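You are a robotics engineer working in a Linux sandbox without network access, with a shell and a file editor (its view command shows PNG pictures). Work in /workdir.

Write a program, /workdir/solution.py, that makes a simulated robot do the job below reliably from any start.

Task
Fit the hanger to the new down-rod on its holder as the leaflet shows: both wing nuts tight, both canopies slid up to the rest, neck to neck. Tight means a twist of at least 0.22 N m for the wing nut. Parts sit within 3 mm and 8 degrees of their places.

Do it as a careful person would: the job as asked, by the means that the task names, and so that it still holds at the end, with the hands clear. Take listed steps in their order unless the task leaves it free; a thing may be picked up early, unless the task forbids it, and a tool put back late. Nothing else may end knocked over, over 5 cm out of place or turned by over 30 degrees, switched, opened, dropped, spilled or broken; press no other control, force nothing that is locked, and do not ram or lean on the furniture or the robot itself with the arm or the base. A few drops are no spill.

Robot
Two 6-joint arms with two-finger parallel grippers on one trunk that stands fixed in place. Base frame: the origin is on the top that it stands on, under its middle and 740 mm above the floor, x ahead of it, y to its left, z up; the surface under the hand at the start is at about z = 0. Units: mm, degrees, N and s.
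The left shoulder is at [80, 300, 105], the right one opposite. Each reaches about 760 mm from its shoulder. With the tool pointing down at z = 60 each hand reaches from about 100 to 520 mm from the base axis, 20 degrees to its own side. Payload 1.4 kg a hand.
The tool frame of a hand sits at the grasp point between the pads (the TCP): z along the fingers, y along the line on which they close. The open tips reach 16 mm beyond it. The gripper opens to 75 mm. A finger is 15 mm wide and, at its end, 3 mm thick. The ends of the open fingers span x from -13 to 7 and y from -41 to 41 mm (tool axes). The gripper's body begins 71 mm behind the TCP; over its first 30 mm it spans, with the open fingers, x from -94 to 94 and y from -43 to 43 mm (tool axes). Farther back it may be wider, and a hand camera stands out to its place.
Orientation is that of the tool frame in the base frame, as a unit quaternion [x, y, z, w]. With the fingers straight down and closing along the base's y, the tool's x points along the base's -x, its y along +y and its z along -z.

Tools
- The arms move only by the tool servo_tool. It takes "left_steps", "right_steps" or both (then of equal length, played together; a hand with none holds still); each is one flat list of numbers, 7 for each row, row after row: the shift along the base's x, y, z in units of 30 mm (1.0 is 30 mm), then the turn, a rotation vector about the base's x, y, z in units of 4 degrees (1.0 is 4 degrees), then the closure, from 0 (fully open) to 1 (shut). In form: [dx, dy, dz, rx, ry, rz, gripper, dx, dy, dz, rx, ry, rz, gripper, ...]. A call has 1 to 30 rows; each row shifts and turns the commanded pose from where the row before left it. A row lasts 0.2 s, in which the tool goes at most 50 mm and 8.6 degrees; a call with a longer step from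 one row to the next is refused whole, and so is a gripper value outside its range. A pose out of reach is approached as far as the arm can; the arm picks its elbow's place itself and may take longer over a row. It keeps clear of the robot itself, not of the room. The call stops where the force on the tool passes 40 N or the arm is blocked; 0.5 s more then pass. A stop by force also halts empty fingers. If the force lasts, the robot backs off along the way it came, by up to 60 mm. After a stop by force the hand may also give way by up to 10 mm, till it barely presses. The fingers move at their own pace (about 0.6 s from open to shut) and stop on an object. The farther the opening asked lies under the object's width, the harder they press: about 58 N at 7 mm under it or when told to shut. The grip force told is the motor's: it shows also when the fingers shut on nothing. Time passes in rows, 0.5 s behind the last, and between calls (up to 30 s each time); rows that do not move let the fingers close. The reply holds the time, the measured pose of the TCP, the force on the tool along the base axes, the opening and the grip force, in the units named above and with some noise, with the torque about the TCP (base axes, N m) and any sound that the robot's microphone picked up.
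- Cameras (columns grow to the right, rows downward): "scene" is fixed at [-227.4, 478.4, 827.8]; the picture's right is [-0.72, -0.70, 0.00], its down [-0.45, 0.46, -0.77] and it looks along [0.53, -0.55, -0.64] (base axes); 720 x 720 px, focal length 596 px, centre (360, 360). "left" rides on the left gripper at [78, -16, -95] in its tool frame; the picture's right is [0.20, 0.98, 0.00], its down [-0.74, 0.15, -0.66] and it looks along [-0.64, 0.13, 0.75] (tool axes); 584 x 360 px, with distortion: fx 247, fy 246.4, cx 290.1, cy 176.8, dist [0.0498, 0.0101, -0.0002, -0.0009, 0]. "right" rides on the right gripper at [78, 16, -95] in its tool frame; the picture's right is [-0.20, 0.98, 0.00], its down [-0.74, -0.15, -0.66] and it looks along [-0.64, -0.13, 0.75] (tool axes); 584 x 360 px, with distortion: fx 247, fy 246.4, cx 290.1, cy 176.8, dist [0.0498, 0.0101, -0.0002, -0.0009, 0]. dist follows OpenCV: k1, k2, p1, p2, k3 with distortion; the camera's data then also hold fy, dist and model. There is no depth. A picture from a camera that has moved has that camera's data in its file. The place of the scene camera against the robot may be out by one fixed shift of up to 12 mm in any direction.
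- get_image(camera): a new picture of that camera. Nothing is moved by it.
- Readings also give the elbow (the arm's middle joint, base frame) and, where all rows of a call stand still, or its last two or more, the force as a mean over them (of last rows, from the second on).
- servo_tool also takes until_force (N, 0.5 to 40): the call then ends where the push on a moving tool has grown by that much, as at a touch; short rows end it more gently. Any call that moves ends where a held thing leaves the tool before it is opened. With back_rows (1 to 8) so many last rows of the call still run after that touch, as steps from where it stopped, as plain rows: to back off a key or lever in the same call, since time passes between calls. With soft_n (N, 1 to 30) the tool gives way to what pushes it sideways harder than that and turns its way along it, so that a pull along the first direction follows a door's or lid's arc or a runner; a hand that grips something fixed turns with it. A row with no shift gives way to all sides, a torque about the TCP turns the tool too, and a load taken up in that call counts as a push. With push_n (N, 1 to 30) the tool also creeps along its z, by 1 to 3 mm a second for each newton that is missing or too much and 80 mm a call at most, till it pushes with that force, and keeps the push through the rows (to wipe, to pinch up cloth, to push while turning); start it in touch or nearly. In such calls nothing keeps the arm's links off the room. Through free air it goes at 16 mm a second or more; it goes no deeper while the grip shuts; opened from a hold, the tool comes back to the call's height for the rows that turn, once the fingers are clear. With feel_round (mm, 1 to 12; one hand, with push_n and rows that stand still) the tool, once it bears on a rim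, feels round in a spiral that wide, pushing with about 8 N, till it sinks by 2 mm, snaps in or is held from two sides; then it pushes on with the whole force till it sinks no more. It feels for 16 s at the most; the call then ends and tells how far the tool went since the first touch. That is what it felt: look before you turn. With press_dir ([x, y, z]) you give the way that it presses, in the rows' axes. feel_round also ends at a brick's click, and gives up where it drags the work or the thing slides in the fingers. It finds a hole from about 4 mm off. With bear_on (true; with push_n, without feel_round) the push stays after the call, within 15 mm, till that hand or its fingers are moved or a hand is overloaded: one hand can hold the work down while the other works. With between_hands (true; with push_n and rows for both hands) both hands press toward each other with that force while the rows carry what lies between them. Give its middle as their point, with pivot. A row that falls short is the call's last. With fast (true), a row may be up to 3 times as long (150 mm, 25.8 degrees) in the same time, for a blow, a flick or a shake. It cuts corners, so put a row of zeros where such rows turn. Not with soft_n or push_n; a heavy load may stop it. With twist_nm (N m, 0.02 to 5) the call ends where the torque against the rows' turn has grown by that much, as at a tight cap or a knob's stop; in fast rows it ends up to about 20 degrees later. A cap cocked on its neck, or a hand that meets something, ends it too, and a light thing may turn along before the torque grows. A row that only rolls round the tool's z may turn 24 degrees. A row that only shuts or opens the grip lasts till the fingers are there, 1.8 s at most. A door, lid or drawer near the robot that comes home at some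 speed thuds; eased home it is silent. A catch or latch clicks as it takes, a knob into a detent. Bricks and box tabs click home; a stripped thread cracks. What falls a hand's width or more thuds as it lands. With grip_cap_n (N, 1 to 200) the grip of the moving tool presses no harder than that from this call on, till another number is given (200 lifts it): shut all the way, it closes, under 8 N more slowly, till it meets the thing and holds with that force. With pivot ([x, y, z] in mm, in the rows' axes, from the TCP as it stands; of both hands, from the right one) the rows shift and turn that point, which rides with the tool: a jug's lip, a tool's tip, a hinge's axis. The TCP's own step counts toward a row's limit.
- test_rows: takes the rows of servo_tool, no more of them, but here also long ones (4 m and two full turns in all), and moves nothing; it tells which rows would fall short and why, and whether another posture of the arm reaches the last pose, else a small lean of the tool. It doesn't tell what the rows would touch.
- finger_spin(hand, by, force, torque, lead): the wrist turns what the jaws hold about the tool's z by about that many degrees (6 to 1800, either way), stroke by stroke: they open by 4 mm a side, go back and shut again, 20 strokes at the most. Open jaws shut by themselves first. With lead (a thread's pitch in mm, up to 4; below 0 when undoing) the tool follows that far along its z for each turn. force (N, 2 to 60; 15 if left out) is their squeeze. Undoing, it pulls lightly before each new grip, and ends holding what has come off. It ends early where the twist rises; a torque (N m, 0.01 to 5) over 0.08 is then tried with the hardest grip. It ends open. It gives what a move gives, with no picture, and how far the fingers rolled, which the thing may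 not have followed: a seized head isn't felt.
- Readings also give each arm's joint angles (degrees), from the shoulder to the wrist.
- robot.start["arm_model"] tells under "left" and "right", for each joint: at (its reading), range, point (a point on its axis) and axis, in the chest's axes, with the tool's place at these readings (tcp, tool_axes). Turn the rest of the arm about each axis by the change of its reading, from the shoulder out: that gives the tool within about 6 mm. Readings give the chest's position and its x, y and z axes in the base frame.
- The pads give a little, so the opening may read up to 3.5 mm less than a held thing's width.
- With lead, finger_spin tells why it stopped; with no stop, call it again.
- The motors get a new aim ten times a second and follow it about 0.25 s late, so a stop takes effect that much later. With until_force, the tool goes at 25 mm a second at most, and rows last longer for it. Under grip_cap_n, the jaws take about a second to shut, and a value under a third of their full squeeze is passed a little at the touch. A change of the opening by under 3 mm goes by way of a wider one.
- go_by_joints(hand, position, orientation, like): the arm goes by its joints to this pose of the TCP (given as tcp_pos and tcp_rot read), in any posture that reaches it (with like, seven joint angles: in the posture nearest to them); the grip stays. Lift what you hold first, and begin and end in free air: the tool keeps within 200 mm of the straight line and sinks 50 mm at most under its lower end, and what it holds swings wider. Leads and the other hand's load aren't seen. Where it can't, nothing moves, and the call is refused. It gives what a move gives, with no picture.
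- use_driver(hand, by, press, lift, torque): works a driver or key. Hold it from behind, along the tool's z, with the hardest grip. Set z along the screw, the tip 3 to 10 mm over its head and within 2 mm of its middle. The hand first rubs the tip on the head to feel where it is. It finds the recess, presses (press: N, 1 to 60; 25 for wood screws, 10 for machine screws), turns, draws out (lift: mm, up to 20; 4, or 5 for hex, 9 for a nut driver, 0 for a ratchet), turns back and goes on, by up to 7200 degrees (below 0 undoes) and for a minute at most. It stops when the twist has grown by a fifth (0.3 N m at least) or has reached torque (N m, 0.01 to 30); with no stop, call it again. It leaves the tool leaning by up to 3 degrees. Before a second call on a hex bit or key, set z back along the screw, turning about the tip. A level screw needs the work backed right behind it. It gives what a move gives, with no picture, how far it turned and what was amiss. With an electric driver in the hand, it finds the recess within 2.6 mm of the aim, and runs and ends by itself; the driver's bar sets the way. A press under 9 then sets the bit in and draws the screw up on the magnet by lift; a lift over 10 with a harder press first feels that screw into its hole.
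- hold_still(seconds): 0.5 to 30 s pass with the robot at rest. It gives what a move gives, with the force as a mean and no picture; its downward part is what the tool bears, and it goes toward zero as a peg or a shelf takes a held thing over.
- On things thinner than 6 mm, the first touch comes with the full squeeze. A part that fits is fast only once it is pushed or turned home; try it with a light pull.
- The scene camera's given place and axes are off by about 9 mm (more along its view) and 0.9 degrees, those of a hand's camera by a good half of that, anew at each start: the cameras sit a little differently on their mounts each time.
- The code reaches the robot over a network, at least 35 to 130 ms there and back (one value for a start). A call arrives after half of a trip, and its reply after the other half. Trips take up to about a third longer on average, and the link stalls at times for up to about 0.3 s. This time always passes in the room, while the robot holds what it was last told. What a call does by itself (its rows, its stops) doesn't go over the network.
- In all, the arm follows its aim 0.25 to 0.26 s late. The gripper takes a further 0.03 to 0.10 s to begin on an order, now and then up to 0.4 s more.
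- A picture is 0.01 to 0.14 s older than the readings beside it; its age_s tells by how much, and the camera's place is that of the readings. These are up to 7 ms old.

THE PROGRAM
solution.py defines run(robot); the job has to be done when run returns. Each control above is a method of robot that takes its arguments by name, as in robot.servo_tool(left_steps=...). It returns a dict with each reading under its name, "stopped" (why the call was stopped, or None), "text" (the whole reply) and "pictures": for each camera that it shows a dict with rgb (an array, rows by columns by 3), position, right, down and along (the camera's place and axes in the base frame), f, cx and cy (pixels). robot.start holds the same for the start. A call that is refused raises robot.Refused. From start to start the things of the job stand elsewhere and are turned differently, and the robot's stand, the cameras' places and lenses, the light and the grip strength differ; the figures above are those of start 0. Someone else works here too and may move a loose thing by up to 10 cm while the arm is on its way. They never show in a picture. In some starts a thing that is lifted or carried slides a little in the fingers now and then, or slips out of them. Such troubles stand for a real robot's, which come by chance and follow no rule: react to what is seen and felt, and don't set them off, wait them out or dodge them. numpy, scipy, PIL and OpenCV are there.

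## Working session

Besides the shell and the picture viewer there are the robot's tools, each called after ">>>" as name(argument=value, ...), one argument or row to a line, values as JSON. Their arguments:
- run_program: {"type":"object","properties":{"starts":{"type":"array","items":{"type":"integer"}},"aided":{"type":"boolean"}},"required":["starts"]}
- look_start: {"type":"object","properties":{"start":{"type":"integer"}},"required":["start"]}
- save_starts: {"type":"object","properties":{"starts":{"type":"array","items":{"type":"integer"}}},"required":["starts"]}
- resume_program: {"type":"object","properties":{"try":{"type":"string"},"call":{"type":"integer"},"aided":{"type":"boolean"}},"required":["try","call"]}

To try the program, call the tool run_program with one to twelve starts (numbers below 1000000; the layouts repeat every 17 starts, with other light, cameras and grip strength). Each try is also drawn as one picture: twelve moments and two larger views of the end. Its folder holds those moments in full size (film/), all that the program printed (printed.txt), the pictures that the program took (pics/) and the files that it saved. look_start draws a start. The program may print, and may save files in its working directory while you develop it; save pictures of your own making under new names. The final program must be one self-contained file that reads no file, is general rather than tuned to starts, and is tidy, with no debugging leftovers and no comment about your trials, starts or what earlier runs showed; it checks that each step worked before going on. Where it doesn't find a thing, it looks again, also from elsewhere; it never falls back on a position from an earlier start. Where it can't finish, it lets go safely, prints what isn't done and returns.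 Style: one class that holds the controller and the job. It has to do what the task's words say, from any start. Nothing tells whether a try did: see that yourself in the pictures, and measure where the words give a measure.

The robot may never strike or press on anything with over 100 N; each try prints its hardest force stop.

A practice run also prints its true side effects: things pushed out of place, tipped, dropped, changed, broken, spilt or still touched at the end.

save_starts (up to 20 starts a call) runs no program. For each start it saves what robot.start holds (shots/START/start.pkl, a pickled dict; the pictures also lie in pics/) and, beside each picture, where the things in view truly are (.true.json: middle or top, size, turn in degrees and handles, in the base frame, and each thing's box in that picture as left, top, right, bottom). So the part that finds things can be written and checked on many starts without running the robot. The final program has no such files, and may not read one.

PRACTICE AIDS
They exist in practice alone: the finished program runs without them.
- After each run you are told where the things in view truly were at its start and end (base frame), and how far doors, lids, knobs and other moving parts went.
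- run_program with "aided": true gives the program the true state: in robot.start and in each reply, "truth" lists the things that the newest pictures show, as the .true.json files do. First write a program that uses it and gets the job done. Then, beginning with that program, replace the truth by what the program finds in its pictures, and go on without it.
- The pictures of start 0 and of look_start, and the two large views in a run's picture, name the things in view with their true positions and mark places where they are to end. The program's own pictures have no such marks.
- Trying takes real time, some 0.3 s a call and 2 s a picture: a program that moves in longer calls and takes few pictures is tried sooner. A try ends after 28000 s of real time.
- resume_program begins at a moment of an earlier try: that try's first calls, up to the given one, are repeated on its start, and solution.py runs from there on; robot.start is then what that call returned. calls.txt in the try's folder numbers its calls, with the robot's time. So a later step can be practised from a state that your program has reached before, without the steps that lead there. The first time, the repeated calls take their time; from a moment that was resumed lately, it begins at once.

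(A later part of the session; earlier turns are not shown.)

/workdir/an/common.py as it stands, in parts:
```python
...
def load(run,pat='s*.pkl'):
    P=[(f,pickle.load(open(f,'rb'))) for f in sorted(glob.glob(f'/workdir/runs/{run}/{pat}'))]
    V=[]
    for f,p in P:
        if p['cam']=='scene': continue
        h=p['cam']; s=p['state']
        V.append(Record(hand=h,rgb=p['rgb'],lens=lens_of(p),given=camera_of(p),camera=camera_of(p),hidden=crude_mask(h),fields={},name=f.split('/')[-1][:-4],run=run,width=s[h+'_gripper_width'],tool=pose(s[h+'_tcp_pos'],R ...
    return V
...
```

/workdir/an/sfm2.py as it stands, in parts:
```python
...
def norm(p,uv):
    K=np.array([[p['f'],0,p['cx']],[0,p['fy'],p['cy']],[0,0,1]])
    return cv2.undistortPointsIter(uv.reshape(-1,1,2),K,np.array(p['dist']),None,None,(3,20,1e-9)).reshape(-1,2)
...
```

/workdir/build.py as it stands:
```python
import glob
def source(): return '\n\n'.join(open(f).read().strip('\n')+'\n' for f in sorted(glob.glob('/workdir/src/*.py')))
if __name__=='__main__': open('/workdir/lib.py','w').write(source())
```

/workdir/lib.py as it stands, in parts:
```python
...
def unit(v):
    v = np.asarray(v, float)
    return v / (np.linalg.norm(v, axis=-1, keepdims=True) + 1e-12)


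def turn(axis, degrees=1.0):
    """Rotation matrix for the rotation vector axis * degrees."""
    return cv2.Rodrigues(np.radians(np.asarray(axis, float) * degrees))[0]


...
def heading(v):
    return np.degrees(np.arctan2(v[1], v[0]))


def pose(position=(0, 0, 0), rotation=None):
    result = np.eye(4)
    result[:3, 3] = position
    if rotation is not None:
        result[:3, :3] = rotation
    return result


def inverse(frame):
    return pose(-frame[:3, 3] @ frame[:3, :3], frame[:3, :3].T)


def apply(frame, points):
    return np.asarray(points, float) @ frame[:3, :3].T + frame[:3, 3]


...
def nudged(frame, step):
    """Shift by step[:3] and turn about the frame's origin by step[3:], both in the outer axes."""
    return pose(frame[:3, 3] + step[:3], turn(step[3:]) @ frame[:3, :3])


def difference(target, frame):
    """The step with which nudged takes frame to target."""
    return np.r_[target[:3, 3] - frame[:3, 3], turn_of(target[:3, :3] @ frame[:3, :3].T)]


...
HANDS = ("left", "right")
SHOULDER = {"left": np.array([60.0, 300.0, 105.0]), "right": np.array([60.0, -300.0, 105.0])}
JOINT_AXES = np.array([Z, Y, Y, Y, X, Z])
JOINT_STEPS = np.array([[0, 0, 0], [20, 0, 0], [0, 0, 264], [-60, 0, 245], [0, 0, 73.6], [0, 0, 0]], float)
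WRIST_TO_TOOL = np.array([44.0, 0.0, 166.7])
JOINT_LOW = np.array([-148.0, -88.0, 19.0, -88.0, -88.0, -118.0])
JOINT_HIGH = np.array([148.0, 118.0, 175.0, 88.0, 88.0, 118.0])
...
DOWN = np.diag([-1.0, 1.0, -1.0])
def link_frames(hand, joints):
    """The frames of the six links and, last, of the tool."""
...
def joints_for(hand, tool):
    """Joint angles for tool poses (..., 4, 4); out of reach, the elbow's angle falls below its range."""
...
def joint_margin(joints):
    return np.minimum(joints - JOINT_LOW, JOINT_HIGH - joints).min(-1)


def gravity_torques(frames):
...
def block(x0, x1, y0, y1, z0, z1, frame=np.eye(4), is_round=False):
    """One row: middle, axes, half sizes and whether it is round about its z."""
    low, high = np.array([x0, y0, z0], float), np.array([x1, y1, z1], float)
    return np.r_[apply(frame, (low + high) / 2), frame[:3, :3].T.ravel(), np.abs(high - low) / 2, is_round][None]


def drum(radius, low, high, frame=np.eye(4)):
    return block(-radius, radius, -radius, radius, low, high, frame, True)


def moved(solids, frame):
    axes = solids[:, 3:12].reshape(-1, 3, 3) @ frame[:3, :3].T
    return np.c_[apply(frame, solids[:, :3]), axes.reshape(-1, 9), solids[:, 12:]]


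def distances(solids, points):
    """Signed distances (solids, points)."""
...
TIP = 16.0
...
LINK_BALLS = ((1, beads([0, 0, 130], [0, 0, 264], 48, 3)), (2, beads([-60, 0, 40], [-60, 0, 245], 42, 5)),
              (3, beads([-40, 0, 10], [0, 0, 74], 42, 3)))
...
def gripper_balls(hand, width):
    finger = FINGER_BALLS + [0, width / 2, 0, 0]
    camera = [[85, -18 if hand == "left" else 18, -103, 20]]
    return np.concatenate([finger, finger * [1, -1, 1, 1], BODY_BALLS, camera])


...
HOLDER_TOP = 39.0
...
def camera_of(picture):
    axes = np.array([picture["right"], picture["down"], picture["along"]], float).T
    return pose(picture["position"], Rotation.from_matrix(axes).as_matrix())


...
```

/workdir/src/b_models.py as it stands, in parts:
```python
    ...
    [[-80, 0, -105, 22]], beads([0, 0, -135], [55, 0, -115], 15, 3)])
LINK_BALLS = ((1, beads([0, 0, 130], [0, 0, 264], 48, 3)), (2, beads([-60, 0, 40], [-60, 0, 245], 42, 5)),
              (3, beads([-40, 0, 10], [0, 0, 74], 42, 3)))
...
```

View /workdir/tmp/a.png

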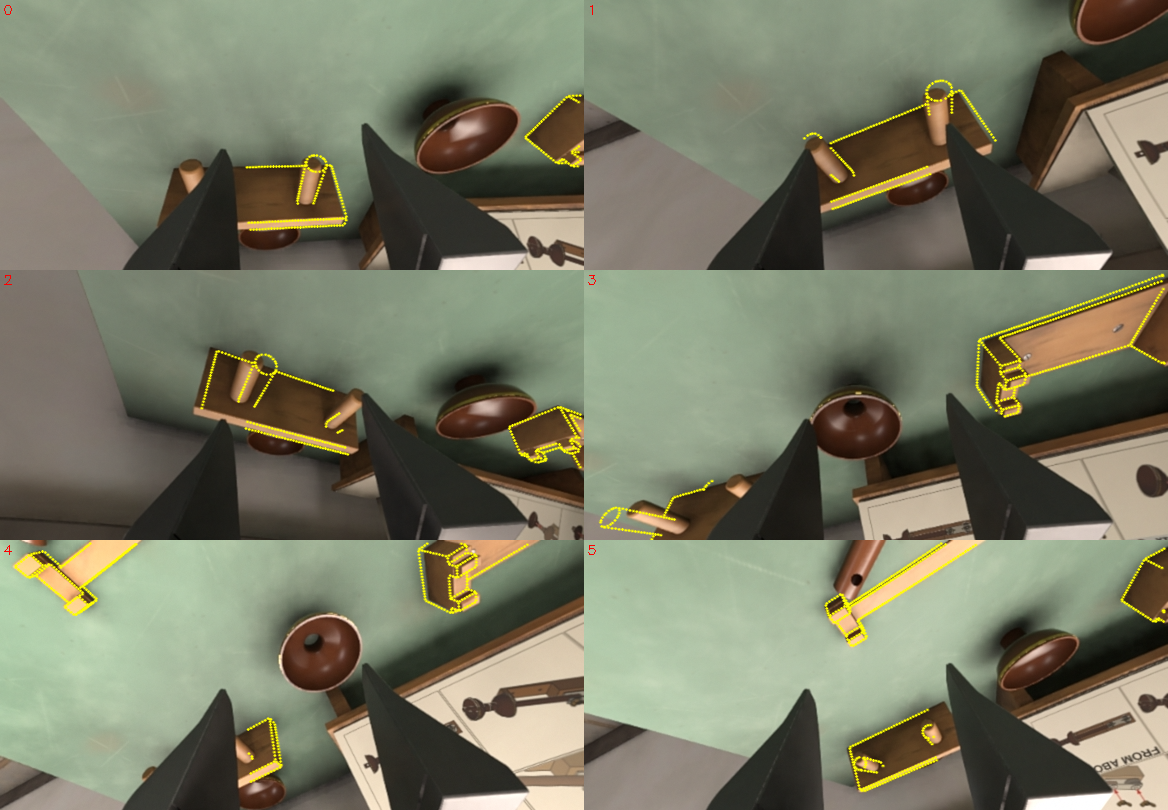

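```bash
cd /workdir; cat >> src/b_models.py <<'E'


def bench_solids():
    leaflet = pose((67, -157, 74), turn(Y, 30.7))
    solids = [block(-25.5, 25.5, -91, 27.5, 0, HOLDER_TOP), block(-25.5, 25.5, -204, -91, 0, 8),
              block(-25.5, 25.5, -217.5, -204, 0, 43), block(-173, 68, 87, 236, 0, 8),
              block(-141, -126, -211, 47, 0, 3), block(-166, -151, -494, -304, 0, 4),
              block(62, 78, -635, -435, 0, 80), block(-6, 60, -215, 215, -5, 335, leaflet),
              block(58, 250, -380, 66, 52, 78), block(68, 250, -365, -325, 0, 60), block(68, 250, 11, 51, 0, 60),
              block(255, 400, -900, 900, 0, 900), block(15, 260, 340, 900, 0, 170)]
    for side in (-1, 1):
        solids += [block(side * 10.5, side * 19.5, -217.5, -204, 0, 54),
                   block(-165, -132, 161.5 + side * 34, 161.5 + side * 42, 0, 16),
                   drum(12, 0, 12, pose((41, 161.5 + side * 37.7, 0))),
                   block(-178, -140, -399 + side * 87, -399 + side * 103, 0, 17),
                   drum(9.5, 0, 62, pose((63, -535 + side * 55, 54), turn(Y, -80)))]
        solids += [block(-149.5, -117.5, -82 + side * (y - 3.5), -82 + side * (y + 3.5), 0, 12) for y in (47.6, 91.8)]
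    return np.concatenate(solids)


BENCH_SOLIDS = bench_solids()
ROBOT_SOLIDS = np.concatenate([drum(55, 0, 60), block(-120, 35, -35, 35, 0, 1000)]
                              + [drum(60, 0, 150, pose(SHOULDER[hand] * [1, 1, 0])) for hand in HANDS]
                              + [block(20, 100, y - 102, y + 102, 0, 5) for y in (-300, 300)])
E
cat > src/d_planning.py <<'E'
# --------------------------------------------------------------------------
# Clearance and paths
# --------------------------------------------------------------------------


def frames_along(hand, joints):
    """link_frames for many postures: (postures, 7, 4, 4)."""
    joints = np.atleast_2d(joints)
    frame, frames = pose(SHOULDER[hand]), []
    for axis, step, angles in zip(JOINT_AXES, JOINT_STEPS, joints.T):
        links = np.tile(pose(step), (len(joints), 1, 1))
        links[:, :3, :3] = Rotation.from_rotvec(np.radians(angles)[:, None] * axis).as_matrix()
        frame = frame @ links
        frames.append(frame)
    return np.stack(frames + [frame @ pose(WRIST_TO_TOOL)], 1)


def carried(frames, balls):
    """The middles of balls that ride with frames: (frames, balls, 3)."""
    return balls[:, :3] @ frames[:, :3, :3].transpose(0, 2, 1) + frames[:, None, :3, 3]


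def gaps_to(solids, points, radii, beyond=40.0):
    """For each set of balls its least distance to the solids, up to beyond."""
    gaps = np.full(len(points), beyond)
    middles = points.mean(1)
    spans = (np.linalg.norm(points - middles[:, None], axis=2) + radii).max(1)
    near = distances(solids, middles) < spans + beyond
    for solid, sets in zip(solids[:, None], near):
        if sets.any():
            found = distances(solid, points[sets].reshape(-1, 3)).reshape(-1, len(radii))
            gaps[sets] = np.minimum(gaps[sets], (found - radii).min(1))
    return gaps


def clearance(hand, joints, balls, solids, floor=0.0):
    """The least gap of the arm and the tool's balls to the solids and the floor, for each posture."""
    frames = frames_along(hand, joints)
    low = balls[:, 2] > -30
    arm = np.concatenate([carried(frames[:, link], link_balls) for link, link_balls in LINK_BALLS], 1)
    groups = [(carried(frames[:, 6], balls[part]), balls[part, 3]) for part in (low, ~low)]
    groups.append((arm, np.concatenate([link_balls[:, 3] for _, link_balls in LINK_BALLS])))
    gaps = [np.minimum(gaps_to(solids, points, radii), (points[..., 2] - radii).min(1) - floor)
            for points, radii in groups]
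    own = gaps_to(arm_solids(frames[0], upper_only=True), *groups[1]) if len(frames) == 1 else gaps[0]
    return np.min(gaps + [own], 0)


def arm_solids(frames, upper_only=False):
    solids = [block(-40, 40, -50, 50, -40, 300, frames[1])]
    if not upper_only:
        solids += [block(-100, 35, -50, 50, -40, 285, frames[2]), block(-80, 45, -60, 60, -40, 110, frames[3]),
                   block(-100, 105, -65, 65, -200, TIP, frames[6])]
    return np.concatenate(solids)


def through(postures, step=2.5):
    """Postures in small steps along straight lines in joint space."""
    path = [np.array(postures[:1])]
    for start, end in zip(postures, postures[1:]):
        count = int(np.abs((end - start) * [1, 1, 1, 0.6, 0.6, 0.35]).max() / step) + 1
        path.append(np.linspace(start, end, count + 1)[1:])
    return np.concatenate(path)


def free_path(hand, start, goal, balls, solids, wanted=25.0):
    """A path in joint space that keeps the wanted gap, or near its ends the gap that these have; else None."""
    ends = np.minimum(clearance(hand, [start, goal], balls, solids) - 1, wanted)
    chance = np.random.default_rng(0)
    for attempt in range(150):
        if attempt < 7:
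            lift = np.array([0, -4.0 * attempt, 0, 0, 0, 0])
            vias = [start + lift, goal + lift]
        else:
            spread = np.array([8, 14, 14, 16, 10, 15]) * (0.5 + attempt / 100)
            vias = [start + share * (goal - start) + chance.normal([0, -20, 8, 0, 0, 0], spread)
                    for share in np.sort(chance.uniform(-0.2, 1.2, 2)).clip(0, 1)]
            vias = [start + [0, -5, 0, 0, 0, 0], *vias, goal + [0, -5, 0, 0, 0, 0]]
        path = through([start, *np.clip(vias, JOINT_LOW + 3, JOINT_HIGH - 3), goal] if attempt else [start, goal])
        places = frames_along(hand, path)[:, 6, :3, 3]
        need = np.minimum(ends[:, None] + 0.2 * np.linalg.norm(places - places[[0, -1], None], axis=2), wanted).min(0)
        if all((clearance(hand, path[k::4], balls, solids) >= need[k::4]).all() for k in (2, 0, 1, 3) if k < len(path)):
            return path
    return None


def between(start, end, count):
    """Poses along the straight line from start, which is left out, to end."""
    step = difference(end, start)
    return np.array([nudged(start, step * (k + 1) / count) for k in range(count)])
E
cat > src/e_job.py <<'E'
# --------------------------------------------------------------------------
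# The controller and the job
# --------------------------------------------------------------------------

DEAD_BAND = np.array([0.2, 0.25, 0.3, 0.6, 0.6, 1.2])


class Trouble(Exception):
    """A step did not work as meant."""


class HangerFitter:
    def __init__(self, robot):
        self.robot = robot
        self.arms = {hand: Record(closure=0.0, load=None, errors=np.zeros(12)) for hand in HANDS}
        self.note(robot.start)
        for hand, arm in self.arms.items():
            arm.aim = arm.reading
            arm.given_mount = inverse(arm.reading) @ camera_of(robot.start["pictures"][hand])
            arm.mount = arm.given_mount
        self.bench = None
        self.things = []

    # ---- readings and moves ----

    def note(self, reply):
        self.reply = reply
        for hand, arm in self.arms.items():
            arm.reading = pose(reply[hand + "_tcp_pos"], Rotation.from_quat(reply[hand + "_tcp_rot"]).as_matrix())
            arm.width = reply[hand + "_gripper_width"]
            arm.force = np.array(reply[hand + "_contact_force"])

    def joint_errors(self, hand, joints):
        errors = self.arms[hand].errors
        return errors[:6] + errors[6:12] * gravity_torques(link_frames(hand, joints))

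    def posture(self, hand):
        read = joints_for(hand, self.arms[hand].reading)
        return read + self.joint_errors(hand, read)

    def tool(self, hand):
        return link_frames(hand, self.posture(hand))[-1]

    def as_read(self, hand, joints):
        return joints - self.joint_errors(hand, joints - self.arms[hand].errors[:6])

    def send(self, hand, aims, still=0, **options):
        """Play rows through these aims, given as the arm reads them; tells whether nothing stopped them."""
        arm = self.arms[hand]
        aims = list(aims) + [aims[-1] if len(aims) else arm.aim] * still
        while aims:
            rows = []
            while aims and len(rows) < 30:
                step = difference(aims[0], arm.aim)
                share = 1 / max(1, np.linalg.norm(step[:3]) / 48, np.linalg.norm(step[3:]) / 8.4)
                arm.aim = aims.pop(0) if share == 1 else nudged(arm.aim, step * share)
                rows.append(np.r_[step[:3] * share / 30, step[3:] * share / 4, arm.closure])
            self.note(self.robot.servo_tool(**{hand + "_steps": np.round(rows, 6).ravel().tolist()}, **options))
            if self.reply["stopped"] or "out of reach" in self.reply["text"]:
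                arm.aim = arm.reading
                return False
        return True

    def follow(self, hand, postures, still=1, **options):
        """Go through true postures, one a row, leading each joint by its dead band."""
        read = np.array([joints_for(hand, self.arms[hand].reading)] + [self.as_read(hand, q) for q in postures])
        lead = DEAD_BAND * np.clip(np.diff(read, axis=0) / 0.08, -1, 1)
        aims = np.clip(read[1:] + lead, JOINT_LOW - 1, JOINT_HIGH + 1)
        return self.send(hand, frames_along(hand, aims)[:, 6], still, **options)

    def obstacles(self, hand):
        other = HANDS[hand == "left"]
        own = np.arange(len(ROBOT_SOLIDS)) == -1
        return np.concatenate([moved(BENCH_SOLIDS, self.bench), ROBOT_SOLIDS[~own],
                               arm_solids(link_frames(other, self.posture(other)))] + self.things)

    def travel(self, hand, goal, wanted=25.0, still=2):
        """Go through free air to the tool pose."""
        balls = gripper_balls(hand, self.arms[hand].width)
        path = free_path(hand, self.posture(hand), joints_for(hand, goal), balls, self.obstacles(hand), wanted)
        if path is None:
            raise Trouble("no free path")
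        tools = frames_along(hand, path)[:, 6]
        steps = np.array([difference(b, a) for a, b in zip(tools, tools[1:])])
        lengths = np.maximum(np.linalg.norm(steps[:, :3], axis=1) / 36, np.linalg.norm(steps[:, 3:], axis=1) / 7)
        marks = np.r_[0, np.cumsum(lengths + 1e-6)]
        rows = np.linspace(0, marks[-1], int(marks[-1]) + 2)[1:]
        rows = np.r_[rows[:-1], marks[-1] - rows[0] / 3, marks[-1]]
        if not self.follow(hand, np.stack([np.interp(rows, marks, column) for column in path.T], 1), still):
            raise Trouble("stopped on the way: " + str(self.reply["stopped"]))
E
python build.py
cat > probe.py <<'E'
import sys; sys.path.insert(0,'/workdir')
from lib import *
import pickle,json,glob,os,re,time
np.set_printoptions(linewidth=200,suppress=True,precision=2)
LS=[-150,150,-250,150,150,50,0,-450,50,150,-400,-100,-100,150,47,-250,51]
def start_no(): return int(re.search(r'start(\d+)',os.getcwd()).group(1))
def truth_of(k):
    T={}
    for f in glob.glob(f'/workdir/shots/{k%17}/pics/*.true.json'):
        for t in json.load(open(f))['things']: T[(t['name'],tuple(t['centre']))]=t
    return list(T.values())
class Probe(HangerFitter):
    n=0; log=[]
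    def send(s,hand,aims,still=0,**o):
        q0=joints_for(hand,s.arms[hand].reading); ok=super().send(hand,aims,still,**o); a=s.arms[hand]
        s.log.append((hand,q0,joints_for(hand,a.aim),joints_for(hand,a.reading),a.force,len(aims),still)); return ok
    def shot(s,h,tag=''):
        r=s.robot.get_image(camera=h); d=dict(r['pictures'][h]); d['state']={k:v for k,v in s.reply.items() if k not in('pictures','truth','text')}
        d['cam']=h; d['truth']=r.get('truth'); d['tag']=tag; d['aim']=s.arms[h].aim if h in HANDS else None
        pickle.dump(d,open('s%03d.pkl'%s.n,'wb')); s.n+=1
E
cat > solution.py <<'E'
import sys; sys.path.insert(0,'/workdir')
from probe import *
def run(robot):
    s=Probe(robot); k=start_no(); L=LS[k%17]; rng=np.random.default_rng(k)
    s.bench=pose((455.5-50*(k%17==10),L+157,0)); T=[t for t in truth_of(k) if 'size' in t and 'leaflet' not in t['name'] and 'plug' not in t['name']]
    for t in T: s.things.append(drum(max(t['size'][:2])/2*(1 if 'rod' not in t['name'] else 0.1)+(14 if 'canopy' in t['name'] else 0),0,t['foot_top_z'][1],pose((*t['centre'][:2],0))))
    s.shot('scene')
    for h in HANDS:
        a=s.arms[h]; home=s.tool(h); balls=gripper_balls(h,75)
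        for g in (.5,.8,1,0):
            a.closure=g; s.send(h,[],4); s.shot(h,'fingers')
        def view(P,dist):
            for tries in range(400):
                b=heading(P-SHOULDER[h]); R=turn(Z,b)@turn(Y,-rng.uniform(-8,35))@turn(X,rng.normal(0,12))@turn(Z,rng.uniform(-100,100))@DOWN
                C=R@a.mount[:3,:3]; ray=unit([rng.uniform(-.35,.35),rng.uniform(-.45,.05),1]); c=P-C@ray*rng.uniform(*dist)
                t=pose(c,C)@inverse(a.mount); q=joints_for(h,t)
                if joint_margin(q)>3 and np.abs(link_frames(h,q)[-1]-t).max()<.1 and clearance(h,q,balls,s.obstacles(h))[0]>28: return t
        pts=[(apply(s.bench,p),(150,230),'fix') for p in [(0,-30,39)]*10+[(0,-200,40)]*4+[(-130,160,8),(30,160,8),(-133,0,8),(-133,-150,8),(-158,-310,8),(-158,-490,8),(60,-535,50),(70,20,40),(70,-340,40)]*2]
        pts+=[(np.array(t['centre']),(140,200),t['name']) for t in T for _ in range(2)]
        V=[(view(p,d),tag) for p,d,tag in pts if np.linalg.norm((p-SHOULDER[h])[:2])<600]; V=[v for v in V if v[0] is not None]
        print(h,len(V),'views')
        while V:
            q=s.posture(h); i=np.argmin([np.abs((joints_for(h,v[0])-q)*[1.5,1,1,1,1,.5]).max()+rng.uniform(0,15) for v in V]); t,tag=V.pop(i)
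            try: s.travel(h,t,32,still=4)
            except Trouble as e:
                print(e)
                if 'stopped' in str(e): print(s.reply['text']); return
                continue
            print(tag,difference(t,s.tool(h))); s.shot(h,tag)
        s.travel(h,pose((200,300*(1 if h=='left' else -1)*1.5,200),turn(Z,45 if h=='left' else -45)@turn(Y,-10)@DOWN))
    s.shot('scene'); pickle.dump(s.log,open('log.pk','wb'))
E
cat > fake.py <<'E'
import sys,pickle,os,numpy as np,time
sys.path.insert(0,'/workdir')
from lib import *
class Fake:
    def __init__(s,k):
        s.start=pickle.load(open(f'/workdir/shots/{k}/start.pkl','rb')); s.r=dict(s.start); s.rows=0
        s.p={h:pose(s.r[h+'_tcp_pos'],Rotation.from_quat(s.r[h+'_tcp_rot']).as_matrix()) for h in HANDS}
    def servo_tool(s,**k):
        for h in HANDS:
            for r in np.reshape(k.get(h+'_steps',[]),(-1,7)):
                assert np.linalg.norm(r[:3])*30<=50 and np.linalg.norm(r[3:6])*4<=8.6
                s.p[h]=nudged(s.p[h],np.r_[r[:3]*30,r[3:6]*4]); s.rows+=1; s.r[h+'_gripper_width']=75*(1-r[6])
            s.r[h+'_tcp_pos']=s.p[h][:3,3]; s.r[h+'_tcp_rot']=Rotation.from_matrix(s.p[h][:3,:3]).as_quat()
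        s.r['stopped']=None; s.r['text']=''; return dict(s.r)
    def get_image(s,camera): return dict(pictures={camera:{}})
if __name__=='__main__':
    k=int(sys.argv[1]); d=f'/workdir/tmp/fake_start{k}'; os.makedirs(d,exist_ok=True); os.chdir(d); import solution; r=Fake(k); solution.run(r); print(r.rows,'rows')
E
time python fake.py 1 | tail -8
```

```text
no free path
hanger bolt [ 0.05  0.11  1.88  0.23 -0.1  -0.  ]
no free path
no free path
no free path
no free path
no free path
201 rows
real	1m4.983s
user	1m4.799s
sys	0m0.218s
```

```bash
cd /workdir; sed -i 's/beads(\[0, 0, 130\], \[0, 0, 264\], 48, 3)/beads([0, 0, 170], [0, 0, 264], 48, 3)/' src/b_models.py; python build.py; cat > tmp/t.py <<'E'
import sys; sys.path.insert(0,'/workdir')
from fake import *
from probe import *
r=Fake(1); s=Probe(r); s.bench=pose((455.5,307,0))
for h in HANDS:
    print(clearance(h,s.posture(h),gripper_balls(h,75),s.obstacles(h)), len(gripper_balls(h,75)))
    fr=frames_along(h,s.posture(h)); b=gripper_balls(h,75); d=distances(s.obstacles(h),carried(fr[:,6],b)[0])-b[:,3]; print(d.min(1).round())
t=time.time(); clearance('left',np.tile(s.posture('left'),(100,1)),b,s.obstacles('left')); print(time.time()-t)
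E
python tmp/t.py; python fake.py 1 | head -30
```

```text
[40.] 288
[260. 372. 464.  92. 237. 558. 699. 272. 264. 600. 287. 371. 134. 463. 156. 241. 732. 829. 387. 428. 471. 102. 218. 547. 722. 299. 260. 540. 540. 226. 796. 764. 224. 791. 798. 787. 770.]
[40.] 288
[473. 376. 352. 652. 376. 159. 107. 188. 196. 220. 568. 210. 880. 348. 685. 676. 141.  71. 445. 404. 349. 758. 749. 282. 103. 534. 576. 384. 351. 558. 192. 293. 551. 571. 621. 771. 774.]
0.007727861404418945
left 54 views
wide washer [-5.31 -0.61  0.9   0.    1.09  1.35]
fix [-2.3   2.84 -0.27  0.58  0.67 -0.81]
brass bush [-4.27  2.17 -1.65  0.86  0.56 -0.52]
fix [2.71 3.3  0.03 0.2  0.13 1.33]
fix [-3.94 -2.07 -0.43 -1.27  0.79  0.92]
fix [ 0.18  0.01  1.34  0.01 -0.25  0.  ]
fix [ 3.59  0.88  0.71  0.13 -0.21  1.08]
wide washer [ 0.09  0.06  1.36  0.14 -0.21 -0.  ]
fix [-3.1  -2.28 -0.66 -1.02  0.09  1.12]
wing nut [-2.9  -2.23 -0.49 -0.36  0.78  1.12]
wing nut [ 0.74  2.1   0.16  1.15 -0.41 -1.07]
no free path
no free path
no free path
no free path
no free path
no free path
no free path
no free path
no free path
no free path
no free path
wide washer [ 0.31 -2.81 -0.46 -0.34  0.21 -1.53]
fix [ 1.54 -0.41 -2.01 -0.37 -0.3   1.39]
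hanger bolt [-1.66  2.83  0.13  0.53  0.35 -0.99]
fix [ 1.41  1.38 -0.87  0.69 -0.34  1.24]
hanger bolt [-2.05 -1.15  0.72 -0.33  0.86  1.37]
fix [-4.98 -1.34 -1.16 -0.6   0.63  0.87]
fix [-1.47  5.18 -0.18  1.2   0.14 -0.68]
```

```bash
cd /workdir; python - <<'E'
s=open('src/d_planning.py').read()
s=s.replace("""            vias = [start + [0, -5, 0, 0, 0, 0], *vias, goal + [0, -5, 0, 0, 0, 0]]
""","""            first, last = chance.normal([0, -4, 1, 0, 0, 0], [1.5, 2, 2, 2, 0, 0], (2, 6))
            vias = [start + first, *vias, goal + last]
""")
s=s.replace("""wanted).min(0)
""","""wanted).min(0)
        need -= np.abs(need) * 0.5 * min(1, attempt // 20 / 4)
""")
open('src/d_planning.py','w').write(s)
E
python build.py; time python fake.py 1 | grep -c "no free"; python fake.py 7 | grep -v "\["
```

```text
0
left 12 views
right 56 views
992 rows
real	0m5.408s
user	0m5.392s
sys	0m0.125s
```

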